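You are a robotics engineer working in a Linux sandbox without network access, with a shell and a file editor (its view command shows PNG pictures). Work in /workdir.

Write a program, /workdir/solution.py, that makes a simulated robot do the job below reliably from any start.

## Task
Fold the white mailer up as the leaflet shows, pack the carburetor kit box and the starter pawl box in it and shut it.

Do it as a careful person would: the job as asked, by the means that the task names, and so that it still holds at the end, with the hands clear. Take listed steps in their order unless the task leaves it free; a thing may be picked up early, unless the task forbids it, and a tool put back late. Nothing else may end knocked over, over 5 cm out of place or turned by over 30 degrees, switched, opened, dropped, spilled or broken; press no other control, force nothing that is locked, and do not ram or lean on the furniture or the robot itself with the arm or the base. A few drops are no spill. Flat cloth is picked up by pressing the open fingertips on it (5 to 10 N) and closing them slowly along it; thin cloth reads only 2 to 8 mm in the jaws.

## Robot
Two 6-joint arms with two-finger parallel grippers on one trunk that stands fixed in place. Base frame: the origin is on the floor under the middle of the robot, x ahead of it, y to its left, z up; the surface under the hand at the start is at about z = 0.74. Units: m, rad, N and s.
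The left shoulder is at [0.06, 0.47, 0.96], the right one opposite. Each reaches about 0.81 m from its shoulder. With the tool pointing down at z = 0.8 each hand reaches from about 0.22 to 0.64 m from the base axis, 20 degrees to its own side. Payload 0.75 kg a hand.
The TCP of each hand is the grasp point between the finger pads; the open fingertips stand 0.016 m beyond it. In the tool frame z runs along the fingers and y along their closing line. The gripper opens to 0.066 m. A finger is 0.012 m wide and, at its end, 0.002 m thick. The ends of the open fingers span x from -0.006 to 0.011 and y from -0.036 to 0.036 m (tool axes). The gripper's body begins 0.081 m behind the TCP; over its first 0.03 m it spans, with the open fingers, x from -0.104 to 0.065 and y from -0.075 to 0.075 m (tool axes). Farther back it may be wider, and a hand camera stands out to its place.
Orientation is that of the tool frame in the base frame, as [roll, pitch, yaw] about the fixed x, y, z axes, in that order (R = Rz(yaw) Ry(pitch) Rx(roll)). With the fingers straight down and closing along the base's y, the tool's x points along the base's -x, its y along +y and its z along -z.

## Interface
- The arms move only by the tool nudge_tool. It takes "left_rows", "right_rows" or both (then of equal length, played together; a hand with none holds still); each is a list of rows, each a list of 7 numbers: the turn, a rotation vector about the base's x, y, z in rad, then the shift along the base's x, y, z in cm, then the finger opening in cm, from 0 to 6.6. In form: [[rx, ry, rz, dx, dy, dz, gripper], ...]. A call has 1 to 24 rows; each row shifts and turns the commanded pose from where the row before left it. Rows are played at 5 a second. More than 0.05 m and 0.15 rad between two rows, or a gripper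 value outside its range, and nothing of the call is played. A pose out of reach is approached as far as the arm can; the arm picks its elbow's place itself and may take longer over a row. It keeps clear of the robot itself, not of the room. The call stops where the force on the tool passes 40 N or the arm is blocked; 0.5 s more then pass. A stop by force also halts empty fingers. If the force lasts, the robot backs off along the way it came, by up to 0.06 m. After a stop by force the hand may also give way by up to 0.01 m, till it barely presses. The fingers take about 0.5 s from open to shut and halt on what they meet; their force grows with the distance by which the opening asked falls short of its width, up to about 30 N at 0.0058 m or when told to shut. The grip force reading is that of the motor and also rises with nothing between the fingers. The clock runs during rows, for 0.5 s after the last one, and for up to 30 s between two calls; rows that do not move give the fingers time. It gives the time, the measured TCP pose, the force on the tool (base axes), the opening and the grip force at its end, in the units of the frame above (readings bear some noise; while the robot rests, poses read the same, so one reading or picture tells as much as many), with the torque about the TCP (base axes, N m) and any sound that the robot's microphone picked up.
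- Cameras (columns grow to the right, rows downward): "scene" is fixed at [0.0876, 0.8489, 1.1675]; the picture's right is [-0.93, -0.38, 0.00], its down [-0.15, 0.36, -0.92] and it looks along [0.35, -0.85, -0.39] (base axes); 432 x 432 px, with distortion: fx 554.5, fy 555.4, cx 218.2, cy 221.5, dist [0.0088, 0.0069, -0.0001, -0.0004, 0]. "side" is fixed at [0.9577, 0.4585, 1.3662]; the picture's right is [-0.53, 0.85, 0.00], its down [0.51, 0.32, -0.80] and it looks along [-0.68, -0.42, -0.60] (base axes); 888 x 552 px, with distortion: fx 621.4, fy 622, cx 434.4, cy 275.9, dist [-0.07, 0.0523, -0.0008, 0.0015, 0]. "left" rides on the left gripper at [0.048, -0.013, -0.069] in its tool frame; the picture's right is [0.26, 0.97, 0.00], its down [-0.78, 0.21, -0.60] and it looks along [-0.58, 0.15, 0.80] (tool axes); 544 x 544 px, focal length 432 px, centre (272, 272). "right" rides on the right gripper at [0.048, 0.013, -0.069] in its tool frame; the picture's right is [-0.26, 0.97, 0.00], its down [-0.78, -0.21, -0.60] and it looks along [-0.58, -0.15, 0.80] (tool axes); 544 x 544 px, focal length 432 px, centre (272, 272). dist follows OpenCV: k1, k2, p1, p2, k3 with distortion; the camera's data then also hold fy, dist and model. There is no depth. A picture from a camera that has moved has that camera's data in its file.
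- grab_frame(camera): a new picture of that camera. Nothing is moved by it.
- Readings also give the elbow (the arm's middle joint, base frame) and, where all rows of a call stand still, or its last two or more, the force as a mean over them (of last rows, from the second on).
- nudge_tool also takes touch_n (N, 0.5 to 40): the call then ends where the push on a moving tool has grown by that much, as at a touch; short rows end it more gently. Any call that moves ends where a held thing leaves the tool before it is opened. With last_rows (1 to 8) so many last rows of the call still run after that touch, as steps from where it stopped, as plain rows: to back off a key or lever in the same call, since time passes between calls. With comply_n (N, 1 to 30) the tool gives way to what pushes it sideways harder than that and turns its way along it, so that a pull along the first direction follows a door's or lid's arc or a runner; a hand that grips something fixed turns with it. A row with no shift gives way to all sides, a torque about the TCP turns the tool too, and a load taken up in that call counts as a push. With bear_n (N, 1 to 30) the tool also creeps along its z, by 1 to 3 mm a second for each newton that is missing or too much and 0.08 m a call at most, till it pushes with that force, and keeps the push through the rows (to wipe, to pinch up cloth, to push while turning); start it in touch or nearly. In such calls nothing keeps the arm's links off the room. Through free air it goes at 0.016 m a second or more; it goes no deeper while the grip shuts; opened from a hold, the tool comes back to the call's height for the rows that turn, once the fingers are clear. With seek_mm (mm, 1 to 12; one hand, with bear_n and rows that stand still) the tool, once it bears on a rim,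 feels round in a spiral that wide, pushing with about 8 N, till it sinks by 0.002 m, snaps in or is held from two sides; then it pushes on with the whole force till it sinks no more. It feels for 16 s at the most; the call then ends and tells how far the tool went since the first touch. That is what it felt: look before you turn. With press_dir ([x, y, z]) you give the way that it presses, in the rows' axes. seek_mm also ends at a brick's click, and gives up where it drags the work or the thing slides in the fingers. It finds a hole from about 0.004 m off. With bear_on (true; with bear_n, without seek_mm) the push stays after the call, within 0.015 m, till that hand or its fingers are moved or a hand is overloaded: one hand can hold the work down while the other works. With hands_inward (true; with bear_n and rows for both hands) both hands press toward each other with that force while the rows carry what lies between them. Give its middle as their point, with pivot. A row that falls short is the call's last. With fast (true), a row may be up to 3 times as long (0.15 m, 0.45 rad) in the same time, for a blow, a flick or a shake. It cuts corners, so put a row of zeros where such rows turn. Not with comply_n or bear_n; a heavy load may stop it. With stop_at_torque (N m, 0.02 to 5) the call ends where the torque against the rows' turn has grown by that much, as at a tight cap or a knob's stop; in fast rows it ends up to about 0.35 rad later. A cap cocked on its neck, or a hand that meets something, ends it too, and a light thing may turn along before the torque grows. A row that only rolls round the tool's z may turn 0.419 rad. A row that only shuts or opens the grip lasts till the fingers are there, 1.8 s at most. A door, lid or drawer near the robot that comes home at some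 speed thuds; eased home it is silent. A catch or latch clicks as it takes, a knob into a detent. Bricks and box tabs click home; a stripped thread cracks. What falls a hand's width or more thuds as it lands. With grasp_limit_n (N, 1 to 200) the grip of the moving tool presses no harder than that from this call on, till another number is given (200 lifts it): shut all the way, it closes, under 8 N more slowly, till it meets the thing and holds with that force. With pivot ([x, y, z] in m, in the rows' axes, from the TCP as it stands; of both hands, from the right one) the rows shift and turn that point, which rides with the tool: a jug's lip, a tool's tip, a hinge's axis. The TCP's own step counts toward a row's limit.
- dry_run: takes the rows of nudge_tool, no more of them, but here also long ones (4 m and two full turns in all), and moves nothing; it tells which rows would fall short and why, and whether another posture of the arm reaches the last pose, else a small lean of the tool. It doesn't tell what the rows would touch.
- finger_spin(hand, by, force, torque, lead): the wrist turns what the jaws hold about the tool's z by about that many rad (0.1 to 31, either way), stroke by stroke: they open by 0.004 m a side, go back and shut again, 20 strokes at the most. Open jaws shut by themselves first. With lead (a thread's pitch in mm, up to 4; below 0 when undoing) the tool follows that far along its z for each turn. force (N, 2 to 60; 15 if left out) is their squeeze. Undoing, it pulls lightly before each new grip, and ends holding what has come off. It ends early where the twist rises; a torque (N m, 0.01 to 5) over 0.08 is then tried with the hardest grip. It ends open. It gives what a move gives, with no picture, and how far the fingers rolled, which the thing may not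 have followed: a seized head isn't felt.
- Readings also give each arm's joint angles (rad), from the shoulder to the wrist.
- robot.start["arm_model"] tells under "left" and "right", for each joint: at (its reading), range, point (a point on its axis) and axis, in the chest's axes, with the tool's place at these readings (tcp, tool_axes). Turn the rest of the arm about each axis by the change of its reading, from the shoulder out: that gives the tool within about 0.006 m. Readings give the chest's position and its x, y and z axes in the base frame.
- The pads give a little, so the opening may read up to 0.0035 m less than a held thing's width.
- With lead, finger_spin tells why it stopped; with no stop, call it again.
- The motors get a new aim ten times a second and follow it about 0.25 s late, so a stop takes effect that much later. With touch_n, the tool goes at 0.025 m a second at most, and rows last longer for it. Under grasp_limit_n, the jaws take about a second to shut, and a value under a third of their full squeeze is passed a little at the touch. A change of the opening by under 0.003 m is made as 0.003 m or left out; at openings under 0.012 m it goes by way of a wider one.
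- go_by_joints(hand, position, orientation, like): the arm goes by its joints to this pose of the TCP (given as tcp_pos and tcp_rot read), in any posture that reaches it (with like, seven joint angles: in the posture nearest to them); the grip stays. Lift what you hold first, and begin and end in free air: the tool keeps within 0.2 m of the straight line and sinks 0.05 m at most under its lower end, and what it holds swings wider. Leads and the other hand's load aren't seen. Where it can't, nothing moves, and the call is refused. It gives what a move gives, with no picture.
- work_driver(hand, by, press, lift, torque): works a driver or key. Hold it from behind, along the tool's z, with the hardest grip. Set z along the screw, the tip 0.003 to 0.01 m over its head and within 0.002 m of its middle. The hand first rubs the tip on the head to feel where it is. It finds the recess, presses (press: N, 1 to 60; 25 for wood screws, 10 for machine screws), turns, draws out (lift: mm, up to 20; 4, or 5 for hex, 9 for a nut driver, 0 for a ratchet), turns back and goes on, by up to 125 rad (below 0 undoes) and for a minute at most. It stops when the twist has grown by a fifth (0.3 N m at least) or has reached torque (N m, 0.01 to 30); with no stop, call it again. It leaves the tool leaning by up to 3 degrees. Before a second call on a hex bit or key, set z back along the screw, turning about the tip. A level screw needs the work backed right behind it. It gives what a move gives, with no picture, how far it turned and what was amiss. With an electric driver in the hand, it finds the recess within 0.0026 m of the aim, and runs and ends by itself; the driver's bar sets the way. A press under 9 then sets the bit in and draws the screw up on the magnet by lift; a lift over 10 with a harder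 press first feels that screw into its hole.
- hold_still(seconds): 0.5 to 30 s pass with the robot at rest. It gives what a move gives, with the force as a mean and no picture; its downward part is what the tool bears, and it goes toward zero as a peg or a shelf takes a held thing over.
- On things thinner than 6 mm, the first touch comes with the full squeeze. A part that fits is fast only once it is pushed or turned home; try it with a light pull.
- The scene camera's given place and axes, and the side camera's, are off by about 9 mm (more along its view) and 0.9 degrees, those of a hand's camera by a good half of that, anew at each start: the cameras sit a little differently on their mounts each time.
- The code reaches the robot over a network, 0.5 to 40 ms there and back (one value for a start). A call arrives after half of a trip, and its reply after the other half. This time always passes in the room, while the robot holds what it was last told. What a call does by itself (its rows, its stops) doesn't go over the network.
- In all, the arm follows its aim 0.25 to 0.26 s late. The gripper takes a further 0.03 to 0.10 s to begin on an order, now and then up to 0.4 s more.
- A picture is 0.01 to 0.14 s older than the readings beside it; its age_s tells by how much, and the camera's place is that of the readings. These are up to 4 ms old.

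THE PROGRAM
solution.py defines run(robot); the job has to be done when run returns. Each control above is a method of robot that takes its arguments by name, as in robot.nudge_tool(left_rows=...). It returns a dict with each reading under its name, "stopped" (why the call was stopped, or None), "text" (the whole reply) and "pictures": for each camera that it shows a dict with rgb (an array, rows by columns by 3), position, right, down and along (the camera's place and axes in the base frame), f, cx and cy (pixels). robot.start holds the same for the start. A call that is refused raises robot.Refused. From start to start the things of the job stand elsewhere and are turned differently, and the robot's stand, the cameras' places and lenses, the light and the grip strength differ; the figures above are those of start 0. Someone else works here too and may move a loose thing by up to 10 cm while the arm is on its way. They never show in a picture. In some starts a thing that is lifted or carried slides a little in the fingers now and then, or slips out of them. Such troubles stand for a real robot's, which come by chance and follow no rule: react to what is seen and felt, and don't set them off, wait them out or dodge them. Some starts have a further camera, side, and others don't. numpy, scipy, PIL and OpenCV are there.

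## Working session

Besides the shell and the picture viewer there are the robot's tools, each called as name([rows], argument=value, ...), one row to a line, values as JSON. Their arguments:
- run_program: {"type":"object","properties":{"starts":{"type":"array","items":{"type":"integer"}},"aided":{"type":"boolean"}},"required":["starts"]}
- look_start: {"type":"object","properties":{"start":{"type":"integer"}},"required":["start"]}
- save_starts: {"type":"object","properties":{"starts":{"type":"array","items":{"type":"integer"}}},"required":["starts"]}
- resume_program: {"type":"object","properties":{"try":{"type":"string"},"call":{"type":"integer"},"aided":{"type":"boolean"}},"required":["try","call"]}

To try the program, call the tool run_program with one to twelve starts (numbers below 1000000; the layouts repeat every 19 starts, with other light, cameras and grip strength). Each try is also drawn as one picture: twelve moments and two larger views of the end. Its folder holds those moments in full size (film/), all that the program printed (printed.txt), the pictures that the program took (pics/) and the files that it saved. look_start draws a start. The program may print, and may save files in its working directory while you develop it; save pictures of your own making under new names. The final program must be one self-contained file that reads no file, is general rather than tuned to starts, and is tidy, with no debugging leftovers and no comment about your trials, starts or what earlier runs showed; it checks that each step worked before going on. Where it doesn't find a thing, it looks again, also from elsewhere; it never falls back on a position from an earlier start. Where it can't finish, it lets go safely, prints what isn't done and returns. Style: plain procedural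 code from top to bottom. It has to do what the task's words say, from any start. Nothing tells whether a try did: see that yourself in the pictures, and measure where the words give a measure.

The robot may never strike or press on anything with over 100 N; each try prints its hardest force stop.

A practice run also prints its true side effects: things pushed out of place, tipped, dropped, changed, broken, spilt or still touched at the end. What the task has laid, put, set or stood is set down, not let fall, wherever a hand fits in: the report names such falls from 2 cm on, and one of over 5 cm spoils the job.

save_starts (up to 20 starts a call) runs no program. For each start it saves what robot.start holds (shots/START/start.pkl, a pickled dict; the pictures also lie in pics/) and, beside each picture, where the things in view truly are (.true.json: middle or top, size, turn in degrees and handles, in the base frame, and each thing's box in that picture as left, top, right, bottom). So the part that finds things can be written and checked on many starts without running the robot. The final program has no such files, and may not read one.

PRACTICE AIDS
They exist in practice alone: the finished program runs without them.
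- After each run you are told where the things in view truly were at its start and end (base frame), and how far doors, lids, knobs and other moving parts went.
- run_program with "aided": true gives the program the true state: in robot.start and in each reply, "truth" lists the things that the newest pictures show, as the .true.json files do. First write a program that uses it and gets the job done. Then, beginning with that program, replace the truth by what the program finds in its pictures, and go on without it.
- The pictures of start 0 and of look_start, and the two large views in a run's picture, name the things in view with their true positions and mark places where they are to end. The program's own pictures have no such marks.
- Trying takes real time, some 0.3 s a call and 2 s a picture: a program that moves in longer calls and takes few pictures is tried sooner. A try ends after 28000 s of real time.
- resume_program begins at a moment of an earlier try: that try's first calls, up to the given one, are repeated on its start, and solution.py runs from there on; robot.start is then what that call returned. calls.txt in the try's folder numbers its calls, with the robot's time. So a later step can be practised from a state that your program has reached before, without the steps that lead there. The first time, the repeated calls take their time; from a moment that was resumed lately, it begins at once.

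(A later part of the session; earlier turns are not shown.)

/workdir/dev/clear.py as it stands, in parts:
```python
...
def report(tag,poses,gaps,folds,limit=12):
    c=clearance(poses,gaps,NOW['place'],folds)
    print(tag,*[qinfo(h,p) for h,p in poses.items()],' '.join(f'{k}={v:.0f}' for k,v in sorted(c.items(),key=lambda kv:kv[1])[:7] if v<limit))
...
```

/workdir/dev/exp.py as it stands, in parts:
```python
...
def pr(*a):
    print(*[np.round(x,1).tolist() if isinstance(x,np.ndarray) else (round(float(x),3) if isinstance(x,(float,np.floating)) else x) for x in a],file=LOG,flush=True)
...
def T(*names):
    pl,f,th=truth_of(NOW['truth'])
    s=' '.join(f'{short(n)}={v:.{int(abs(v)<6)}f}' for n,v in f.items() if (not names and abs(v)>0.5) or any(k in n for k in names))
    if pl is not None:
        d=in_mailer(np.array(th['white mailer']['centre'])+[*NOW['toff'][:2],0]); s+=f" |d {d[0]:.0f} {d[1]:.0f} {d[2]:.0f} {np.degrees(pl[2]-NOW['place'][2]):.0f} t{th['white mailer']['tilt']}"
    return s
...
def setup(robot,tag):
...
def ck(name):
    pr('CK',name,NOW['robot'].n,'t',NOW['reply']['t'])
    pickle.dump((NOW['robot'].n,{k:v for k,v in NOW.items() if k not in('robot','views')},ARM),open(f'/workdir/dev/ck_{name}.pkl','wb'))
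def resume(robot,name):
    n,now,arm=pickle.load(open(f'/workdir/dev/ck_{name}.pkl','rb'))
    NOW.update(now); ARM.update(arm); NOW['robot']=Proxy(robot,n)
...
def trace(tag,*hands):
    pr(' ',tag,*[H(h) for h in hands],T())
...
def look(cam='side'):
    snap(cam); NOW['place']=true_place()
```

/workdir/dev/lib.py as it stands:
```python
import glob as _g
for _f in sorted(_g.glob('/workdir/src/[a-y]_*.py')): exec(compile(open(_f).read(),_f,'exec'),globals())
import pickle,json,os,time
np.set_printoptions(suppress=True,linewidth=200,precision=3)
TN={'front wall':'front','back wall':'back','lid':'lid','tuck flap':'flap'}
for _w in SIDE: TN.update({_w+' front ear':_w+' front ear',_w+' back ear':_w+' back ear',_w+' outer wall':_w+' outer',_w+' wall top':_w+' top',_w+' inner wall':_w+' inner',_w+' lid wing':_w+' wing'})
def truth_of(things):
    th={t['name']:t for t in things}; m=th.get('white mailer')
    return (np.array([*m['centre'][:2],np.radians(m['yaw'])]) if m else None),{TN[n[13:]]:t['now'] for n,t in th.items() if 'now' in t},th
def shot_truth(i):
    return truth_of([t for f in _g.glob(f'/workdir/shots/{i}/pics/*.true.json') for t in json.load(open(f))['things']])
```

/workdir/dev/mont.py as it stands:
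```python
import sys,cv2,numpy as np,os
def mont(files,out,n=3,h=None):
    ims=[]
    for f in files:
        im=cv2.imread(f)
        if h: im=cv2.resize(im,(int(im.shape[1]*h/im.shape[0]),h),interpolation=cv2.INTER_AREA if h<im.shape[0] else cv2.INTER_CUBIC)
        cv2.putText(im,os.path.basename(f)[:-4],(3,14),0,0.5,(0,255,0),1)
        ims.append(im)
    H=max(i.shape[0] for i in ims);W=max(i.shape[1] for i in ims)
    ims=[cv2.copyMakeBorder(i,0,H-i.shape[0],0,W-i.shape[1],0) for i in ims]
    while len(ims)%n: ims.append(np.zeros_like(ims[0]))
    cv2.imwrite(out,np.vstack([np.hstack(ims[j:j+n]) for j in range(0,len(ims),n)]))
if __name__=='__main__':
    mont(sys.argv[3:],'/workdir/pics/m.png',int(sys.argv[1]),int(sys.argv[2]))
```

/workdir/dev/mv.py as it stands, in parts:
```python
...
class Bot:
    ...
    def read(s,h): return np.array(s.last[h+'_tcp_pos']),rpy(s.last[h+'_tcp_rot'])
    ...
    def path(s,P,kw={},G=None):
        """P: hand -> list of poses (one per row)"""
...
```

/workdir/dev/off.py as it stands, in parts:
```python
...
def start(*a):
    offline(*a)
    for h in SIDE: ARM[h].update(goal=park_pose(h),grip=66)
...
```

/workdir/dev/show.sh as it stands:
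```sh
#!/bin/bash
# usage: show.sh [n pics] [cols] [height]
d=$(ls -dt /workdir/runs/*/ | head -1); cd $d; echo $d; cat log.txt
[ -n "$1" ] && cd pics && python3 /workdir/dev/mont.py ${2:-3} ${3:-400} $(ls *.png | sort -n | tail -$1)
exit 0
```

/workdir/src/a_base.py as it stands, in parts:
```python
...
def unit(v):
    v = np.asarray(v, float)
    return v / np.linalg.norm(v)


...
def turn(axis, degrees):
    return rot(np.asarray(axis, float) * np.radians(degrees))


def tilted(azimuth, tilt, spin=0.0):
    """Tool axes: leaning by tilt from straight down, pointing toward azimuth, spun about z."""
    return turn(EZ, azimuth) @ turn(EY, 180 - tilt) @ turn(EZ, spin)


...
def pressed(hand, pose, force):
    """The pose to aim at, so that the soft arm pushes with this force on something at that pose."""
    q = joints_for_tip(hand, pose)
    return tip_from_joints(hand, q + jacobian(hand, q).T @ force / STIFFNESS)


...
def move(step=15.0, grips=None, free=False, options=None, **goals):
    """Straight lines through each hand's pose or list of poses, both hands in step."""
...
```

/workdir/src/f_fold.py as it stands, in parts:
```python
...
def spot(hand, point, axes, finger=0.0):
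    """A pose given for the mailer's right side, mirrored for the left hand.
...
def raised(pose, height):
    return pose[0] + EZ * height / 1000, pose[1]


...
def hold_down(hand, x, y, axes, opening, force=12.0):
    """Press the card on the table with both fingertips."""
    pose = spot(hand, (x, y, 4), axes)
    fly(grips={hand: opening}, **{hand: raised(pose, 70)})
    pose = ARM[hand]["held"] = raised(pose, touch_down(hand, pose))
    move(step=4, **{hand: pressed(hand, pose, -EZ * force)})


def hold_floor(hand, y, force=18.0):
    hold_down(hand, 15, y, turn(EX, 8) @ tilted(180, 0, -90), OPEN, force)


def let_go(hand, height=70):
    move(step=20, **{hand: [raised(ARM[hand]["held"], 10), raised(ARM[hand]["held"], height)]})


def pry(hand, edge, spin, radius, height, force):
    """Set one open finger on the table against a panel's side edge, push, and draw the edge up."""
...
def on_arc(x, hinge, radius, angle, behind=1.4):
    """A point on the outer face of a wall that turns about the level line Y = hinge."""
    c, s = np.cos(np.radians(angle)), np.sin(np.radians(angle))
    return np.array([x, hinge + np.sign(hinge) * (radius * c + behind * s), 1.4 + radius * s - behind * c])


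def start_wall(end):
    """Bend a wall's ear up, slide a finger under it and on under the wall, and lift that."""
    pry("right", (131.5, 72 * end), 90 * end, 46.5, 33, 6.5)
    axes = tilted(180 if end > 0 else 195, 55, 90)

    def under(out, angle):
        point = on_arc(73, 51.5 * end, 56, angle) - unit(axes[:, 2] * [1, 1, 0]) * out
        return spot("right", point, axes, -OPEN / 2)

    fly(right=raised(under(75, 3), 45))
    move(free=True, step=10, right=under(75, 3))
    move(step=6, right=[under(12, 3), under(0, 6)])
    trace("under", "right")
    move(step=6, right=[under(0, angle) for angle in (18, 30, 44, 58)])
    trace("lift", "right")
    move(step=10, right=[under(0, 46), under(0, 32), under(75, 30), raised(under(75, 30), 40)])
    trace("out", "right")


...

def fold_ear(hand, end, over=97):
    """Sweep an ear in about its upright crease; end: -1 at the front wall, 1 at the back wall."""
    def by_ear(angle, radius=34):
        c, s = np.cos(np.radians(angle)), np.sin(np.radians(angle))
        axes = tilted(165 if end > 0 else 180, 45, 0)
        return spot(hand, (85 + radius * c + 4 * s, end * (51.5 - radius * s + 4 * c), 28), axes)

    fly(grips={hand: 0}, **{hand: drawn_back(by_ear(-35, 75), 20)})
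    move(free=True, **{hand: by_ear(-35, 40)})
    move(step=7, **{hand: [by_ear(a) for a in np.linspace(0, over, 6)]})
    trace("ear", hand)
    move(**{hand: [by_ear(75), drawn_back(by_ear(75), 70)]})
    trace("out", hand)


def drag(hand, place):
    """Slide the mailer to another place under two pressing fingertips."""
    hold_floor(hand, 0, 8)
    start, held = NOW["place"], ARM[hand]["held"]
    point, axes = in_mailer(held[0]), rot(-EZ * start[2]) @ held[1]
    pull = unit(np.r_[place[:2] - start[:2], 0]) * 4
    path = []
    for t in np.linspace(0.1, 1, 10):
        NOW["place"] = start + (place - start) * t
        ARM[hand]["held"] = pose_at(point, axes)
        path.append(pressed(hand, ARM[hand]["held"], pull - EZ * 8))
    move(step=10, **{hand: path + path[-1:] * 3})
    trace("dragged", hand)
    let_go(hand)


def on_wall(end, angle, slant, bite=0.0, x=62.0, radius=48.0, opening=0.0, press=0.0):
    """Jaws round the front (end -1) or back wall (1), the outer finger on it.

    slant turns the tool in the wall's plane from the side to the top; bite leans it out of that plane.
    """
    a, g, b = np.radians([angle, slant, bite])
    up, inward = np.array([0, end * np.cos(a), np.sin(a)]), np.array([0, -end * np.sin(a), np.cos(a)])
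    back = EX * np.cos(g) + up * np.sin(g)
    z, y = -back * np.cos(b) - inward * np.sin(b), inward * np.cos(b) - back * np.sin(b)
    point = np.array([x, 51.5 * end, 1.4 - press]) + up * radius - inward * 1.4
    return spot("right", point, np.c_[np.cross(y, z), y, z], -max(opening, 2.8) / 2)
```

```bash
cd /workdir; python3 - <<'EOF'
import re
s=open('src/f_fold.py').read()
a=s.index('def start_wall'); b=s.index('def fold_ear')
new='''def on_wall(end, angle, bite):
    """Open jaws round the front (end -1) or back wall (1) from its right side, the outer finger on it."""
    axes = tilted(180 if end > 0 else 190, 55 + 0.2 * angle, 90 - bite * end)
    return axes


def start_wall(end):
    """Slide a finger under a wall's bent ear and on under the wall, and lift that."""
    def under(out, angle):
        axes = tilted(180 if end > 0 else 190, 55 + 0.2 * max(angle - 6, 0), 90 - max(end, 0) * 0.45 * max(angle - 20, 0))
        point = on_arc(73, 51.5 * end, 56, angle) - unit(axes[:, 2] * [1, 1, 0]) * out
        return spot("right", point, axes, -OPEN / 2)

    fly(grips={"right": OPEN}, right=raised(under(75, 3), 45))
    move(free=True, step=10, right=under(75, 3))
    move(step=6, right=[under(12, 3), under(0, 6)])
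    trace("under", "right")
    move(step=6, right=[under(0, angle) for angle in (18, 30, 45, 60, 75, 92)])
    trace("lift", "right")
    move(step=10, right=[under(0, 70), under(0, 45), under(75, 40), raised(under(75, 40), 40)])
    trace("out", "right")


def flatten_wall(end):
    """Fold a started wall right down onto the floor, so that it springs back to upright."""
    def behind(angle, out=0.0):
        veer = np.interp(angle, [40, 80], [25, 25] if end > 0 else [0, -25])
        axes = tilted(180 + veer, np.interp(angle, [36, 60, 120, 175], [62, 68, 68, 45]), 0)
        point = on_arc(60, 51.5 * end, np.interp(angle, [85, 140], [58, 48]), angle, 4)
        return spot("right", point - unit(axes[:, 2] * [1, 1, 0]) * out, axes)

    axes = tilted(180 + (0 if end > 0 else -15), 50, 0)
    hold_down("left", 55, -33 * end, axes, 26 if end > 0 else 18, 20)
    fly(grips={"right": 0}, right=raised(behind(36, 85), 30))
    move(free=True, step=10, right=behind(36, 85))
    move(step=8, right=behind(36))
    trace("behind", "right", "left")
    for angles in ((50, 65, 80, 95), (110, 122, 135)):
        move(step=6, right=[behind(angle) for angle in angles])
        trace("over", "right", "left")
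    held = ARM["left"]["held"]
    move(step=15, left=[raised(held, 6), raised(spot("left", (160, -33 * end, 4), axes), 20)])
    trace("left out", "right", "left")
    move(step=6, right=[behind(angle) for angle in (150, 165, 175)] + [pressed("right", behind(175), -EZ * 12)])
    trace("flat", "right")
    NOW["reply"] = NOW["robot"].hold_still(seconds=3)
    move(step=10, right=[behind(angle) for angle in (165, 145, 125, 105, 80)] + [behind(75, 85)])
    trace("out", "right")


'''
s=s[:a]+new[new.index('def start_wall'):]+s[b:]
s=s[:s.index('\n\ndef on_wall')]+'\n' if 'def on_wall' in s else s
open('src/f_fold.py','w').write(s.rstrip('\n')+'\n')
EOF
cat > dev/d2.py <<'EOF'
from off import *
start(0.30,0)
L=spot('left',(15,10,4),turn(EX,8)@tilted(180,0,-90))
for end in(1,-1):
  for a in(6,30,60,75,92):
    axes = tilted(180 if end > 0 else 190, 55 + 0.2 * max(a - 6, 0), 90 - max(end, 0) * 0.45 * max(a - 20, 0))
    report((end,a),dict(left=L,right=spot('right',on_arc(73,51.5*end,56,a),axes,-33)),dict(left=66,right=66),{'back':a,'right back ear':35} if end>0 else {'front':a,'right front ear':35,'back':43},8)
start(0.37,0)
for end in(1,-1):
  L=spot('left',(55,-33*end,4),tilted(180 + (0 if end > 0 else -15), 50, 0))
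  for a in(36,50,65,80,95,110,122,135,150,175):
    veer = np.interp(a, [40, 80], [25, 25] if end > 0 else [0, -25])
    axes = tilted(180 + veer, np.interp(a, [36, 60, 120, 175], [62, 68, 68, 45]), 0)
    point = on_arc(60, 51.5 * end, np.interp(a, [85, 140], [58, 48]), a, 4)
    P=dict(right=spot('right',point,axes))
    if a<140: P['left']=L
    report((end,a),P,dict(left=26 if end>0 else 18,right=0),{'back':a,'right back ear':19,'front':43} if end>0 else {'front':a,'right front ear':19,'back':90,'right back ear':10},8)
EOF
cd dev; python3 d2.py | sed 's/l.f.\/floor=[-0-9]* //g'
```

```text
(1, 6) lq[1.4 -0.2 0.9 -1.9] rq[1.8 1.6 0.7 -0.8] r.f-/right back ear=-6 r.f-/back=-3 r.f-/lid=4 r.f-/right wing=4
(1, 30) lq[1.4 -0.2 0.9 -1.9] rq[1.8 1.7 0.8 -0.9] r.f-/right back ear=-5 r.f-/back=-4 r.f-/right wing=-0 r.f-/lid=3
(1, 60) lq[1.4 -0.2 0.9 -1.9] rq[2.0 1.9 0.9 -1.3] r.f-/right back ear=-4 r.f-/back=-4 r.f-/right wing=5 r.f-/lid=7
(1, 75) lq[1.4 -0.2 0.9 -1.9] rq[2.0 2.0 1.0 -1.5] r.f-/back=-4 r.f-/right back ear=-4 r.rail/right wing=6 l.rail/r.f+=6
(1, 92) lq[1.4 -0.2 0.9 -1.9] rq[2.1 2.0 1.0 -1.8] l.cam/lid=-10 l.rail/r.f+=-7 r.f-/back=-4 r.f-/right back ear=-4 r.rail/right wing=3 r.f+/right wing=6
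(-1, 6) lq[1.4 -0.2 0.9 -1.9] rq[2.3 2.2 0.8 -1.3] r.f-/right front ear=-7 r.f-/front=-3 r.cam/platform=-1 r.f+/platform=3 r.f-/platform=6 r.rail/platform=7
(-1, 30) lq[1.4 -0.2 0.9 -1.9] rq[2.3 2.2 0.9 -1.3] r.f-/right front ear=-9 r.f-/front=-4
(-1, 60) lq[1.4 -0.2 0.9 -1.9] rq[2.3 2.1 1.0 -1.3] r.f-/right front ear=-10 r.f-/front=-4
(-1, 75) lq[1.4 -0.2 0.9 -1.9] rq[2.3 2.1 1.0 -1.3] r.f-/right front ear=-9 r.f-/front=-3
(-1, 92) lq[1.4 -0.2 0.9 -1.9] rq[2.3 2.0 1.1 -1.3] r.f-/right front ear=-9 r.f-/front=-3
(1, 36) rq[1.0 1.2 1.3 -2.1] lq[2.0 1.9 0.6 -2.5] r.rail/right wing=-15 r.f-/right wing=-12 r.f+/right back ear=-8 r.f-/lid=-7 r.f+/back=-6 r.f-/back=-4 r.f+/right wing=-3
(1, 50) rq[1.1 1.2 1.3 -2.1] lq[2.0 1.9 0.6 -2.5] r.rail/right wing=-11 r.f-/right wing=-9 r.f+/right back ear=-7 r.f+/back=-6 r.f+/right wing=-6 r.f-/lid=-5 r.f+/lid=-3
(1, 65) rq[1.2 1.3 1.3 -2.2] lq[2.0 1.9 0.6 -2.5] r.f+/right wing=-12 r.f+/lid=-6 r.f+/back=-6 r.f+/right back ear=-4 r.rail/right wing=-4 l.f-/left front ear=-0 l.f-/front=-0
(1, 80) rq[1.3 1.3 1.3 -2.2] lq[2.0 1.9 0.6 -2.5] r.f+/right wing=-9 r.f+/lid=-4 r.f+/back=-3 r.f+/right back ear=-2 l.f-/left front ear=-0 l.f-/front=-0 r.rail/right wing=1
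(1, 95) rq[1.4 1.3 1.3 -2.3] lq[2.0 1.9 0.6 -2.5] r.f+/right wing=-1 l.f-/left front ear=-0 l.f-/front=-0 r.f+/lid=-0 r.f+/back=-0 r.f+/right back ear=1 l.rail/left back ear=1
(1, 110) rq[1.4 1.3 1.3 -2.3] lq[2.0 1.9 0.6 -2.5] l.block/lid=-8 l.block/left wing=-7 l.block/flap=-6 l.rail/left wing=-2 l.motor/left wing=-1 l.f-/left front ear=-0 l.f-/front=-0
(1, 122) rq[1.5 1.3 1.2 -2.3] lq[2.0 1.9 0.6 -2.5] l.block/left wing=-16 l.motor/left wing=-14 l.rail/left wing=-9 l.block/flap=-5 l.f+/left wing=-4 l.f-/left front ear=-0 l.f-/front=-0
(1, 135) rq[1.5 1.3 1.2 -2.3] lq[2.0 1.9 0.6 -2.5] l.rail/left wing=-14 l.f+/left wing=-13 l.motor/left wing=-8 l.f+/left back ear=-5 l.f+/back=-4 l.f+/lid=-3 l.block/left wing=-2
(1, 150) rq[1.5 1.2 1.1 -2.3] r.f+/back=-0 r.f-/back=0 r.f+/right back ear=4
(1, 175) rq[1.6 1.1 0.9 -2.1] r.f-/back=0 r.f+/back=0 r.f+/right back ear=7
(-1, 36) rq[2.2 2.3 0.9 -2.9] lq[1.9 2.0 0.5 -2.5] l.block/left wing=-11 l.f+/left back ear=-10 r.f-/right front ear=-8 l.f+/back=-7 r.f+/front=-6 l.block/lid=-5 r.f+/right front ear=-4
(-1, 50) rq[2.3 2.4 1.0 -3.0] lq[1.9 2.0 0.5 -2.5] r.f-/right front ear=-11 l.block/left wing=-11 l.f+/left back ear=-10 l.f+/back=-7 r.f-/front=-6 l.block/lid=-5 r.f+/front=-4
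(-1, 65) rq[2.3 2.7 1.0 -3.0] lq[1.9 2.0 0.5 -2.5] l.block/left wing=-11 l.f+/left back ear=-10 r.f-/right front ear=-7 l.f+/back=-7 r.f-/front=-6 l.block/lid=-5 l.motor/left wing=-2
(-1, 80) rq[2.3 2.9 1.0 -3.1] lq[1.9 2.0 0.5 -2.5] l.block/left wing=-11 l.f+/left back ear=-10 l.f+/back=-7 l.rail/left front ear=-6 l.block/lid=-5 r.f-/front=-3 l.motor/left wing=-2
(-1, 95) rq[2.3 2.9 1.0 -3.1] lq[1.9 2.0 0.5 -2.5] l.rail/left front ear=-12 l.block/left wing=-11 l.f+/left back ear=-10 l.f+/back=-7 l.block/lid=-5 l.motor/left wing=-2 r.f-/front=0
(-1, 110) rq[2.3 2.9 0.9 -3.1] lq[1.9 2.0 0.5 -2.5] l.block/left wing=-11 l.f+/left back ear=-10 l.rail/left front ear=-8 l.f+/back=-7 l.block/lid=-5 l.motor/left wing=-2 r.f-/front=0
(-1, 122) rq[2.2 2.8 0.9 -3.1] lq[1.9 2.0 0.5 -2.5] l.block/left wing=-11 l.f+/left back ear=-10 l.f+/back=-7 l.block/lid=-5 l.rail/left front ear=-4 l.f-/left front ear=-4 l.motor/left wing=-2
(-1, 135) rq[2.2 2.8 0.8 -3.0] lq[1.9 2.0 0.5 -2.5] l.f-/left front ear=-13 l.block/left wing=-11 l.f-/front=-11 l.f+/left back ear=-10 l.f+/back=-7 l.block/lid=-5 l.motor/left wing=-2
(-1, 150) rq[2.1 2.7 0.6 -2.9] r.f-/front=0 r.f+/front=1 r.f-/right front ear=4
(-1, 175) rq[2.0 2.5 0.3 -2.7] r.f-/front=-0 r.f+/front=0 r.f-/right front ear=7
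```

```bash
cd /workdir; python3 - <<'EOF'
s=open('src/f_fold.py').read()
a=s.index('def start_wall'); b=s.index('def fold_ear')
new='''def scoop(end, angle, out=0.0, radius=56.0):
    """The right hand's lower finger under the front (end -1) or back wall (1), drawn out by out."""
    tilt = np.interp(angle, [6, 92, 120, 175], [55, 72, 68, 48])
    axes = tilted(180 if end > 0 else np.interp(angle, [60, 120], [190, 165]), tilt,
                  90 - max(end, 0) * 0.45 * max(angle - 20, 0))
    point = on_arc(72, 51.5 * end, radius, angle, 1.4 + 3 * np.sin(np.radians(angle))) - unit(axes[:, 2] * [1, 1, 0]) * out
    return spot("right", point, axes, -OPEN / 2)


def start_wall(end):
    """Bend a wall's ear up, slide a finger under it and on under the wall, and lift that."""
    hold_floor("left")
    pry("right", (131.5, 72 * end), 90 * end, 46.5, 33, 6.5)
    fly(right=raised(scoop(end, 3, 75), 45))
    move(free=True, step=10, right=scoop(end, 3, 75))
    move(step=6, right=[scoop(end, 3, 12), scoop(end, 6)])
    trace("under", "right")
    move(step=6, right=[scoop(end, angle) for angle in (18, 30, 45, 60, 75, 90)])
    NOW["reply"] = NOW["robot"].hold_still(seconds=3)
    trace("lift", "right")
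    move(step=10, right=[scoop(end, 70), scoop(end, 42), scoop(end, 40, 75), raised(scoop(end, 40, 75), 40)])
    let_go("left")
    trace("out", "right")


def flatten_wall(end):
    """Fold a started wall right down onto the floor, so that it springs back to upright."""
    def behind(angle, out=0.0):
        radius = np.interp(angle, [50, 140], [58, 46])
        if end < 0:
            return scoop(end, angle, out, radius)
        axes = tilted(205, np.interp(angle, [30, 60, 120, 175], [62, 70, 68, 45]), 0)
        return spot("right", on_arc(68, 51.5, radius, angle, 4) - unit(axes[:, 2] * [1, 1, 0]) * out, axes)

    hold_down("left", 148, 0, tilted(180, 38, 0), OPEN, 22)
    fly(grips={"right": 0 if end > 0 else OPEN}, right=raised(behind(33, 80), 30))
    move(free=True, step=10, right=behind(33, 80))
    move(step=8, right=behind(33))
    trace("behind", "right", "left")
    for angles in ((50, 65), (80, 95), (110, 122), (135, 150)):
        move(step=6, right=[behind(angle) for angle in angles])
        trace("over", "right", "left")
    move(step=6, right=[behind(165), behind(175), pressed("right", behind(175), -EZ * 12)])
    NOW["reply"] = NOW["robot"].hold_still(seconds=3)
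    trace("flat", "right")
    move(step=10, right=[behind(angle) for angle in (165, 145, 125, 105, 78)] + [behind(75, 80)])
    let_go("left")
    trace("out", "right")


'''
s=s[:a]+new+s[b:]
s=s.replace('''def hold_floor(hand, y, force=18.0):
    hold_down(hand, 15, y, turn(EX, 8) @ tilted(180, 0, -90), OPEN, force)''','''def hold_floor(hand, force=18.0):
    hold_down(hand, 0, 0, turn(EX, 16) @ tilted(180, 0, -90), OPEN, force)''').replace('hold_floor(hand, 0, 8)','hold_floor(hand, 8)')
open('src/f_fold.py','w').write(s)
EOF
cat > dev/d2.py <<'EOF'
from off import *
start(0.30,0)
L=spot('left',(0,0,4),turn(EX,16)@tilted(180,0,-90))
for a in(6,60,90): report((1,a),dict(left=L,right=scoop(1,a)),dict(left=66,right=66),{'back':a+4,'right back ear':35},8)
start(0.37,0)
L=spot('left',(0,0,4),turn(EX,16)@tilted(180,0,-90))
for a in(6,60,90): report((-1,a),dict(left=L,right=scoop(-1,a)),dict(left=66,right=66),{'front':a+4,'right front ear':35,'back':92,'right back ear':15},8)
L=spot('left',(148,0,4),tilted(180,38,0))
for a in(33,60,90,120,150,175): report((-1,a),dict(left=L,right=scoop(-1,a,0,50)),dict(left=66,right=66),{'front':a+4,'right front ear':35*(a<100),'back':92,'right back ear':15},8)
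for a in(90,110,130,150,175): report((1,a),dict(left=L),dict(left=66),{'back':a},12)
EOF
cd dev; python3 d2.py | sed 's/l.f.\/floor=[-0-9]* //g'
```

```text
(1, 6) lq[1.4 -0.3 0.9 -1.7] rq[1.8 1.6 0.7 -0.8] l.block/platform=-7 r.f-/right back ear=-4 r.f-/back=-4 r.f-/right wing=2 r.f-/lid=3
(1, 60) lq[1.4 -0.3 0.9 -1.7] rq[2.0 1.9 0.9 -1.3] l.block/platform=-7 r.f-/right back ear=-1 r.f-/back=-1 r.rail/right wing=5
(1, 90) lq[1.4 -0.3 0.9 -1.7] rq[2.1 2.0 1.0 -1.7] l.block/platform=-7 r.f+/right wing=-3 r.f-/back=-0 r.f-/right back ear=0 r.rail/right wing=1 l.cam/lid=5 r.f+/lid=5
(-1, 6) lq[1.2 -0.3 0.9 -1.9] rq[2.1 1.9 0.8 -1.1] r.f-/right front ear=-6 r.f-/front=-5
(-1, 60) lq[1.2 -0.3 0.9 -1.9] rq[2.1 1.9 1.0 -1.1] r.f-/right front ear=-6 r.f-/front=-4 r.block/right wing=0
(-1, 90) lq[1.2 -0.3 0.9 -1.9] rq[2.2 2.2 1.0 -1.3] r.f-/front=-2 r.f-/right front ear=-2 l.f-/front=-1 l.f+/front=-1
(-1, 33) lq[2.0 1.4 0.6 -2.2] rq[2.1 1.9 0.9 -1.1] r.f-/right front ear=-8 r.f-/front=-5
(-1, 60) lq[2.0 1.4 0.6 -2.2] rq[2.1 1.9 1.0 -1.1] r.f-/right front ear=-7 r.f-/front=-4 r.block/right wing=-3
(-1, 90) lq[2.0 1.4 0.6 -2.2] rq[2.2 2.2 1.0 -1.3] r.f-/front=-3 r.f-/right front ear=-3
(-1, 120) lq[2.0 1.4 0.6 -2.2] rq[2.2 2.5 0.9 -1.3] r.f-/right front ear=-3 r.f-/front=0
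(-1, 150) lq[2.0 1.4 0.6 -2.2] rq[2.1 2.3 0.6 -1.1] r.f-/front=2 r.f-/right front ear=2 r.block/right wing=8
(-1, 175) lq[2.0 1.4 0.6 -2.2] rq[2.0 2.0 0.4 -0.9] r.block/right wing=-10
(1, 90) lq[2.0 1.4 0.6 -2.2] 
(1, 110) lq[2.0 1.4 0.6 -2.2] 
(1, 130) lq[2.0 1.4 0.6 -2.2] 
(1, 150) lq[2.0 1.4 0.6 -2.2] l.f+/left back ear=11
(1, 175) lq[2.0 1.4 0.6 -2.2] l.f+/left back ear=10
```

```bash
cd /workdir; python3 - <<'EOF'
s=open('src/f_fold.py').read()
s=s.replace('''def hold_floor(hand, force=18.0):
    hold_down(hand, 0, 0, turn(EX, 16) @ tilted(180, 0, -90), OPEN, force)''','''def hold_floor(hand, y, lean, force=18.0):
    hold_down(hand, 0, y, turn(EX, lean) @ tilted(180, 0, -90), OPEN, force)''').replace('hold_floor(hand, 8)','hold_floor(hand, -12, 6, 8)')
s=s.replace('''    hold_floor("left")
''','''    hold_floor("left", *((-12, 6) if end > 0 else (5, 18)))
''')
s=s.replace("[55, 72, 68, 48]","[55, 74, 70, 60]").replace("np.interp(angle, [60, 120], [190, 165])","np.interp(angle, [30, 120], [185, 170])")
open('src/f_fold.py','w').write(s)
EOF
cat > solution.py <<'EOF'
import sys
sys.path.insert(0,'/workdir/dev')
from exp import *
def run(robot):
    setup(robot,'15')
    start_wall(1); look(); pr(T()); ck('s1')
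    drag('left',np.array([0.375,0,-np.pi/2])); look(); pr(NOW['place']*1000); ck('s2')
    flatten_wall(1); look(); pr(T()); ck('s3')
    start_wall(-1); look(); pr(T()); ck('s4')
    flatten_wall(-1); look(); pr(T()); ck('s5')
EOF
```

```text
(no output)
```

run_program(starts=[15], aided=true)

```text
start 15: the program ran to its end; ended at 160 s after 97 calls; force stops 0; side effects: none; picture: runs/028_start15/film.png
truly, at the start (base frame, m): white mailer middle [0.347, -0.027, 0.741], turned -86.0 degrees; carburetor kit box middle [0.329, 0.338, 0.749], turned 42.0 degrees; white mailer inside top [0.351, -0.026, 0.743], turned -86.0 degrees; starter pawl box middle [0.292, -0.367, 0.75], turned -39.0 degrees; white mailer right wall top middle [0.358, -0.187, 0.741], turned to -0.0 degrees (shut 90.0, open 0.0); white mailer right outer wall middle [0.356, -0.149, 0.741], turned to -0.0 degrees (shut 90.0, open 0.0); white mailer right inner wall middle [0.361, -0.224, 0.741], turned to -0.0 degrees (shut 90.0, open 0.0); white mailer right back ear middle [0.439, -0.128, 0.741], turned to 0.0 degrees (shut 90.0, open 0.0); white mailer right front ear middle [0.27, -0.14, 0.741], turned to -0.0 degrees (shut 90.0, open 0.0); white mailer right lid wing middle [0.523, -0.117, 0.741], turned to 0.0 degrees (shut 90.0, open 0.0); white mailer left wall top middle [0.335, 0.134, 0.741], turned to -0.0 degrees (shut 90.0, open 0.0); white mailer left inner wall middle [0.333, 0.171, 0.741], turned to -0.0 degrees (shut 90.0, open 0.0); white mailer left outer wall middle [0.338, 0.096, 0.741], turned to -0.0 degrees (shut 90.0, open 0.0); white mailer back wall middle [0.433, -0.02, 0.741], turned to -0.0 degrees (shut 90.0, open 0.0);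 white mailer left front ear middle [0.255, 0.075, 0.741], turned to -0.0 degrees (shut 90.0, open 0.0); white mailer front wall middle [0.261, -0.033, 0.741], turned to 0.0 degrees (shut 90.0, open 0.0)
truly, at the end (base frame, m): white mailer middle [0.369, 0.089, 0.741], turned 144.0 degrees; carburetor kit box middle [0.329, 0.338, 0.749], turned 42.0 degrees; white mailer inside top [0.367, 0.086, 0.743], turned 144.0 degrees; starter pawl box middle [0.292, -0.367, 0.75], turned -39.0 degrees; white mailer front wall middle [0.419, 0.159, 0.742], turned to 1.1 degrees (shut 90.0, open 0.0); white mailer left front ear middle [0.506, 0.095, 0.743], turned to 1.0 degrees (shut 90.0, open 0.0); white mailer tuck flap middle [0.27, -0.049, 0.902], turned to 0.0 degrees (shut 90.0, open 0.0); white mailer back wall middle [0.326, 0.029, 0.768], turned to 49.9 degrees (shut 90.0, open 0.0); white mailer left outer wall middle [0.469, 0.018, 0.742], turned to 0.1 degrees (shut 90.0, open 0.0); white mailer lid middle [0.297, -0.012, 0.835], turned to 5.5 degrees (shut 90.0, open 0.0); white mailer left lid wing middle [0.38, -0.071, 0.835], turned to -0.0 degrees (shut 90.0, open 0.0); white mailer left back ear middle [0.414, -0.032, 0.767], turned to 0.8 degrees (shut 90.0, open 0.0); white mailer right front ear middle [0.331, 0.221, 0.742], turned to 0.3 degrees (shut 90.0, open 0.0); white mailer left wall top middle [0.5, -0.005, 0.742], turned to -0.0 degrees (shut 90.0, open 0.0); white mailer right outer wall middle [0.269, 0.161, 0.742], turned to 0.0 degrees (shut 90.0, open 0.0); white mailer right back ear middle [0.245, 0.098, 0.773], turned to 23.4 degrees (shut 90.0, open 0.0)
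truly, parts that move: white mailer right wall top turns from 90 (shut) to 0 (open) degrees: -0 at the start, -0 to 2.1 on the way, 0.8 at the end; white mailer right outer wall turns from 90 (shut) to 0 (open) degrees: -0 at the start, -3.1 to -0 on the way, 0 at the end; white mailer right inner wall turns from 90 (shut) to 0 (open) degrees: -0 at the start, -0 to -0 on the way, -0 at the end; white mailer right back ear turns from 90 (shut) to 0 (open) degrees: 0 at the start, 0 to 30.2 on the way, 23.4 at the end; white mailer right front ear turns from 90 (shut) to 0 (open) degrees: -0 at the start, -0 to 0.3 on the way, 0.3 at the end; white mailer right lid wing turns from 90 (shut) to 0 (open) degrees: 0 at the start, 0 to 1.5 on the way, 1.4 at the end; white mailer left wall top turns from 90 (shut) to 0 (open) degrees: -0 at the start, -0 to 1.6 on the way, -0 at the end; white mailer left inner wall turns from 90 (shut) to 0 (open) degrees: -0 at the start, -0.3 to -0 on the way, 0 at the end
```

```bash
cd /workdir; dev/show.sh 6 3 400
```

```text
/workdir/runs/028_start15/
  ('in', 18) r:(97,78,5.1) e(15,6,1) F[14,-11,10]  |d -2 -1 1 1 t0
  up r:(76,72,41.0) e(-1,-0,2) F[1,0,-5] RBE=16 |d -2 -1 1 2 t0
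  under r:(61,112,28.3) e(7,5,-4) F[8,-6,2] RBE=30 back=4.0 |d -2 -1 1 2 t0
  lift r:(69,48,85.2) e(5,9,1) F[1,7,-6] RBE=18 back=86 |d -2 -1 1 2 t0
  out r:(132,93,105.2) e(0,1,1) F[-2,5,-4] RBE=18 back=41 |d -2 -1 1 2 t0
RBE=18 back=41 |d 0 0 1 0 t0
CK s1 28 t 56.9
  dragged l:(-8,-4,3.2) e(9,-3,12) F[8,2,2] back=38 RBE=18 |d 1 -4 1 5 t0
[370.8, -0.2, -1486.4]
CK s2 38 t 69.7
  behind r:(72,104,28.4) e(4,2,-1) F[6,-13,6] l:(-146,1,6.3) e(16,12,21) F[7,5,17] LT=0.6 LO=3.6 RBE=18 RW=1.5 back=44 LFE=3.2 RO=-0.6 |d 2 2 8 0 t4
  over r:(71,81,50.0) e(3,3,-0) F[-3,11,-5] l:(-146,1,6.4) e(16,12,21) F[6,7,18] LT=1.6 RBE=20 LO=2.5 RW=1.1 LBE=-1.5 back=65 LFE=1.7 RO=-0.6 |d 2 2 9 0 t4
  over r:(72,58,53.1) e(4,7,-0) F[-3,11,-5] l:(-147,1,6.3) e(16,12,21) F[5,5,18] LT=1.6 RBE=18 LO=2.5 RW=1.1 LBE=-1.5 back=89 RO=-0.6 LFE=2.0 |d 2 1 7 0 t3
  over r:(76,40,44.7) e(8,10,0) F[-1,11,-1] l:(-147,0,6.2) e(16,11,21) F[3,4,20] RBE=18 LBE=-1.5 RW=1.1 RO=-0.8 back=100 LFE=1.4 |d 4 -5 2 -2 t0
  over r:(75,30,37.1) e(7,17,9) F[-1,10,0] l:(-147,0,6.3) e(16,11,21) F[3,2,21] RBE=18 LO=0.9 LBE=-1.5 RW=1.1 back=106 RO=-3.1 LFE=1.4 RT=2.1 |d 3 -10 3 -4 t1
  flat r:(77,17,4.4) e(2,18,11) F[1,6,14] RBE=17 back=96 LBE=-1.5 LFE=1.4 RW=1.1 RT=1.1 |d 5 -27 2 -9 t0
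  out r:(144,105,51.1) e(3,1,-2) F[2,-9,4] RW=1.4 RBE=17 LBE=0.8 LFE=1.4 back=50 |d 2 -30 2 -10 t0
RW=1.4 RBE=17 LBE=0.8 LFE=1.4 back=50 |d 0 0 2 0 t0
CK s3 56 t 107.1
STOPPED stopped in row 3 (right hand): the arm was blocked (hand on something outside); the commanded pose i
  ('in', 11) r:(119,-23,76.3) e(0,0,0) F[7,6,2] RW=1.4 back=95 RBE=23 lid=15 LBE=0.8 RT=0.8 LFE=1.1 |d 12 -33 2 -33 t0
  up r:(119,-23,76.3) e(0,0,0) F[7,6,1] RW=1.4 back=95 RBE=23 lid=15 LBE=0.8 RT=0.8 LFE=1.1 |d 12 -33 2 -33 t0
  under r:(119,-23,76.3) e(0,0,0) F[6,7,2] RW=1.4 back=94 RBE=23 lid=15 LBE=0.8 RT=0.8 LFE=1.1 |d 12 -34 2 -33 t0
  lift r:(119,-23,76.4) e(-0,-0,0) F[7,6,2] RW=1.4 back=94 RBE=23 lid=15 LBE=0.8 RT=0.8 LFE=1.1 |d 11 -34 2 -33 t0
  out r:(119,-23,76.4) e(0,0,0) F[6,6,1] RW=1.4 back=94 RBE=23 lid=15 LBE=0.8 RT=0.8 LFE=1.1 |d 11 -34 2 -33 t0
RW=1.4 back=94 RBE=23 lid=15 LBE=0.8 RT=0.8 LFE=1.1 |d 0 0 2 0 t0
CK s4 79 t 136.0
  behind r:(134,45,62.6) e(0,0,0) F[-1,-1,0] l:(-149,1,6.0) e(3,17,26) F[0,7,20] front=1.1 LFE=1.0 back=51 lid=5.6 LBE=0.8 RBE=23 |d -115 -19 1 272 t0
  over r:(134,45,62.5) e(0,0,0) F[-3,-1,0] l:(-149,1,6.0) e(3,17,26) F[0,7,20] front=1.1 LFE=1.0 back=51 lid=5.6 LBE=0.8 RBE=23 |d -115 -19 1 272 t0
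  over r:(134,45,62.5) e(0,0,0) F[-2,0,0] l:(-149,1,6.0) e(3,17,26) F[1,8,21] front=1.1 LFE=1.0 back=51 lid=5.6 LBE=0.8 RBE=23 |d -115 -19 1 272 t0
  over r:(134,45,62.4) e(0,0,0) F[-2,-1,1] l:(-149,1,6.0) e(3,17,26) F[1,7,20] front=1.1 LFE=1.0 back=51 lid=5.6 LBE=0.8 RBE=23 |d -115 -19 1 272 t0
  over r:(134,45,62.6) e(0,0,0) F[-1,-1,0] l:(-149,1,6.0) e(3,17,26) F[0,7,20] front=1.1 LFE=1.0 back=51 lid=5.6 LBE=0.8 RBE=23 |d -115 -19 1 272 t0
  flat r:(135,45,62.3) e(0,0,-0) F[-1,-2,0] front=1.1 LFE=1.0 back=51 lid=5.6 LBE=0.8 RBE=23 |d -115 -19 1 272 t0
  out r:(135,45,61.8) e(0,0,-0) F[-1,0,0] front=1.1 LFE=1.0 back=50 lid=5.5 LBE=0.8 RBE=23 |d -116 -21 1 272 t0
front=1.1 LFE=1.0 back=50 lid=5.5 LBE=0.8 RBE=23 |d 0 0 1 0 t0
CK s5 97 t 159.6
```

```bash
cd /workdir/runs/028_start15; sed -n 36,62p calls.txt | cut -c1-150; ls film pics; cd film; python3 /workdir/dev/mont.py 3 400 $(ls *.png | sed -n 4,9p)
```

```text
36 67.9 s nudge_tool
37 69.7 s nudge_tool
38 69.8 s grab_frame
39 74.1 s nudge_tool
40 75.5 s nudge_tool
41 76.4 s nudge_tool
42 77.3 s nudge_tool
43 78.5 s nudge_tool
44 80.2 s nudge_tool
45 84.1 s nudge_tool
46 85.3 s nudge_tool
47 88.0 s nudge_tool
48 89.7 s nudge_tool
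49 91.5 s nudge_tool
50 93.0 s nudge_tool
51 94.5 s nudge_tool
52 96.9 s nudge_tool
53 100.4 s hold_still
54 105.2 s nudge_tool
55 107.1 s nudge_tool
56 107.1 s grab_frame
57 111.7 s nudge_tool
58 113.1 s nudge_tool
59 114.0 s nudge_tool
60 115.0 s nudge_tool
61 116.1 s nudge_tool
62 116.8 s nudge_tool
film:
00_0s.png
01_15s.png
02_25s.png
03_47s.png
04_60s.png
05_74s.png
06_85s.png
07_97s.png
08_112s.png
09_135s.png
10_150s.png
11_160s.png

pics:
000_left.json
000_left.png
000_right.json
000_right.png
000_scene.json
000_scene.png
000_side.json
000_side.png
036_side.json
036_side.png
048_side.json
048_side.png
072_side.json
072_side.png
099_side.json
099_side.png
120_side.json
120_side.png
```

View /workdir/pics/m.png

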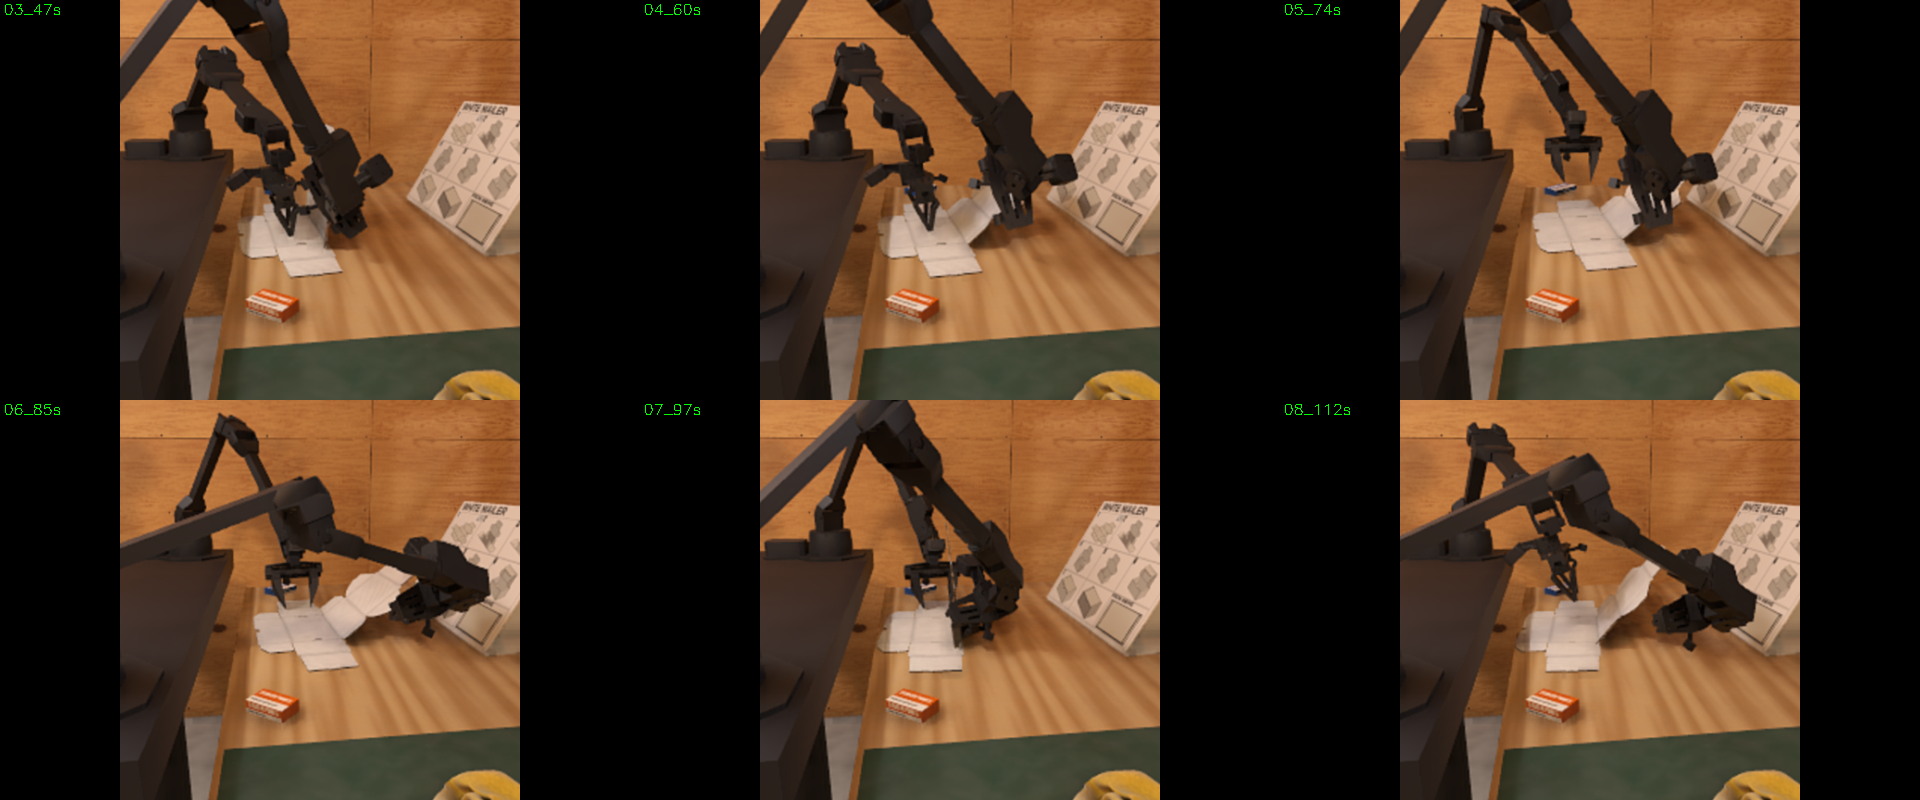

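```bash
cd /workdir; python3 - <<'EOF'
s=open('src/f_fold.py').read()
a=s.index('def flatten_wall'); b=s.index('def fold_ear')
new='''def push_along(hand, poses, step=6.0, most=0.02):
    """Push through these poses, aiming beyond each by as much as the soft arm fell short of the last."""
    lead = np.zeros(3)
    for pose in poses:
        move(step=step, **{hand: (pose[0] + lead, pose[1])})
        lead += pose[0] - tip(hand)[0]
        lead *= min(1, most / np.linalg.norm(lead))
        trace("push", hand)


def hold_side(hand):
    hold_down(hand, 146, 0, tilted(180, 38, 0), OPEN, 22)


def press_flat(hand, pose):
    move(step=4, **{hand: pressed(hand, pose, -EZ * 14)})
    NOW["reply"] = NOW["robot"].hold_still(seconds=3)
    trace("flat", hand)


def flatten_back():
    """Fold the back wall right down onto the floor by its lid, so that it springs back to upright."""
    def on_lid(angle, bend, out=0.0):
        slope = np.radians(angle + bend)
        point = on_arc(55, 51.5, 69.2, angle, 0) + [0, 32 * np.cos(slope) + 4 * np.sin(slope), 32 * np.sin(slope) - 4 * np.cos(slope)]
        axes = tilted(np.interp(angle, [90, 150], [202, 180]), np.interp(angle, [35, 60, 90, 150], [77, 82, 70, 42]), 0)
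        return spot("right", point - unit(axes[:, 2] * [1, 1, 0]) * out, axes)

    hold_side("left")
    fly(grips={"right": 0}, right=raised(on_lid(34, 0, 95), 30))
    move(free=True, step=10, right=on_lid(34, 0, 95))
    move(step=10, right=on_lid(34, 0))
    trace("behind", "right", "left")
    push_along("right", [on_lid(*angles) for angles in ((48, 2), (62, 7), (76, 15), (90, 25), (108, 34), (128, 42), (148, 38), (168, 14))])
    press_flat("right", on_lid(178, 2))
    move(step=12, right=[on_lid(*angles) for angles in ((160, 20), (140, 25), (118, 20), (98, 15), (76, 8))] + [on_lid(70, 8, 95)])
    let_go("left")
    trace("out", "right")


def flatten_front():
    """Fold the front wall right down onto the floor, so that it springs back to upright."""
    def on_front(angle):
        axes = turn(EX, np.interp(angle, [50, 150], [5, 24])) @ tilted(180, 0, 90)
        point = on_arc(-15, -51.5, np.interp(angle, [40, 60, 140], [64, 58, 54]), angle, np.interp(angle, [40, 90, 175], [12, 7, 3]))
        return spot("right", point, axes)

    hold_side("left")
    start = on_front(38)
    start = (start[0] + at(0, -14, 0) - at(0, 0, 0), start[1])
    fly(grips={"right": 0}, right=raised(start, 70))
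    move(free=True, step=10, right=start)
    push_along("right", [on_front(angle) for angle in (42, 58, 74, 90, 106, 122, 138, 154, 168)])
    press_flat("right", on_front(178))
    move(step=10, right=[on_front(angle) for angle in (160, 140, 120, 100, 70)] + [raised(on_front(60), 70)])
    let_go("left")
    trace("out", "right")


'''
s=s[:a]+new+s[b:]
open('src/f_fold.py','w').write(s)
EOF
cat > solution.py <<'EOF'
import sys
sys.path.insert(0,'/workdir/dev')
from exp import *
def run(robot):
    resume(robot,'s2')
    flatten_back(); look(); pr(T()); ck('s3')
    if truth_of(NOW['truth'])[1]['back']<70: return
    start_wall(-1); look(); pr(T()); ck('s4')
    flatten_front(); look(); pr(T()); ck('s5')
EOF
```

```text
(no output)
```

resume_program(try="028_start15", call=38, aided=true)

```text
start 15: the program crashed; ended at 115 s after 23 calls; force stops 0; side effects: none; picture: runs/029_start15/film.png
truly, at the start (base frame, m): white mailer middle [0.347, -0.027, 0.741], turned -86.0 degrees; carburetor kit box middle [0.329, 0.338, 0.749], turned 42.0 degrees; white mailer inside top [0.351, -0.026, 0.743], turned -86.0 degrees; starter pawl box middle [0.292, -0.367, 0.75], turned -39.0 degrees; white mailer right wall top middle [0.358, -0.187, 0.741], turned to -0.0 degrees (shut 90.0, open 0.0); white mailer right outer wall middle [0.356, -0.149, 0.741], turned to -0.0 degrees (shut 90.0, open 0.0); white mailer right inner wall middle [0.361, -0.224, 0.741], turned to -0.0 degrees (shut 90.0, open 0.0); white mailer right back ear middle [0.439, -0.128, 0.741], turned to 0.0 degrees (shut 90.0, open 0.0); white mailer right front ear middle [0.27, -0.14, 0.741], turned to -0.0 degrees (shut 90.0, open 0.0); white mailer right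 lid wing middle [0.523, -0.117, 0.741], turned to 0.0 degrees (shut 90.0, open 0.0); white mailer left wall top middle [0.335, 0.134, 0.741], turned to -0.0 degrees (shut 90.0, open 0.0); white mailer left inner wall middle [0.333, 0.171, 0.741], turned to -0.0 degrees (shut 90.0, open 0.0); white mailer left outer wall middle [0.338, 0.096, 0.741], turned to -0.0 degrees (shut 90.0, open 0.0); white mailer back wall middle [0.433, -0.02, 0.741], turned to -0.0 degrees (shut 90.0, open 0.0); white mailer left front ear middle [0.255, 0.075, 0.741], turned to -0.0 degrees (shut 90.0, open 0.0); white mailer front wall middle [0.261, -0.033, 0.741], turned to 0.0 degrees (shut 90.0, open 0.0)
truly, at the end (base frame, m): white mailer middle [0.378, -0.003, 0.742], turned -85.0 degrees; carburetor kit box middle [0.329, 0.338, 0.749], turned 42.0 degrees; white mailer inside top [0.382, -0.002, 0.743], turned -85.0 degrees; starter pawl box middle [0.292, -0.367, 0.75], turned -39.0 degrees; white mailer right lid wing middle [0.54, -0.091, 0.8], turned to -1.1 degrees (shut 90.0, open 0.0); white mailer left wall top middle [0.364, 0.158, 0.742], turned to 0.4 degrees (shut 90.0, open 0.0); white mailer left outer wall middle [0.368, 0.12, 0.742], turned to -0.0 degrees (shut 90.0, open 0.0); white mailer left inner wall middle [0.361, 0.194, 0.742], turned to -0.0 degrees (shut 90.0, open 0.0); white mailer right back ear middle [0.463, -0.102, 0.764], turned to 17.6 degrees (shut 90.0, open 0.0); white mailer left back ear middle [0.449, 0.111, 0.758], turned to 0.0 degrees (shut 90.0, open 0.0); white mailer left front ear middle [0.285, 0.097, 0.742], turned to 0.0 degrees (shut 90.0, open 0.0); white mailer lid middle [0.532, 0.011, 0.801], turned to -0.9 degrees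 (shut 90.0, open 0.0); white mailer right wall top middle [0.392, -0.163, 0.742], turned to -0.0 degrees (shut 90.0, open 0.0); white mailer right outer wall middle [0.388, -0.125, 0.742], turned to 0.0 degrees (shut 90.0, open 0.0); white mailer right inner wall middle [0.395, -0.2, 0.742], turned to -0.0 degrees (shut 90.0, open 0.0); white mailer left lid wing middle [0.523, 0.112, 0.801], turned to 0.0 degrees (shut 90.0, open 0.0)
truly, parts that move: white mailer right wall top turns from 90 (shut) to 0 (open) degrees: -0 at the start, -0 to -0 on the way, -0 at the end; white mailer right outer wall turns from 90 (shut) to 0 (open) degrees: -0 at the start, -0 to -0 on the way, 0 at the end; white mailer right inner wall turns from 90 (shut) to 0 (open) degrees: -0 at the start, -0 to -0 on the way, -0 at the end; white mailer right back ear turns from 90 (shut) to 0 (open) degrees: 0 at the start, 0 to 30.2 on the way, 17.6 at the end; white mailer right front ear turns from 90 (shut) to 0 (open) degrees: -0 at the start, -0 to -0 on the way, 0 at the end; white mailer right lid wing turns from 90 (shut) to 0 (open) degrees: 0 at the start, -1.1 to 0 on the way, -1.1 at the end; white mailer left wall top turns from 90 (shut) to 0 (open) degrees: -0 at the start, -0 to 0.4 on the way, 0.4 at the end; white mailer left inner wall turns from 90 (shut) to 0 (open) degrees: -0 at the start, -0 to -0 on the way, -0 at the end
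Traceback (most recent call last):
  File "solution.py", line 7, in run
    if truth_of(NOW['truth'])[1]['back']<70: return
       ~~~~~~~~~~~~~~~~~~~~~~~~~^^^^^^^^
KeyError: 'back'
```

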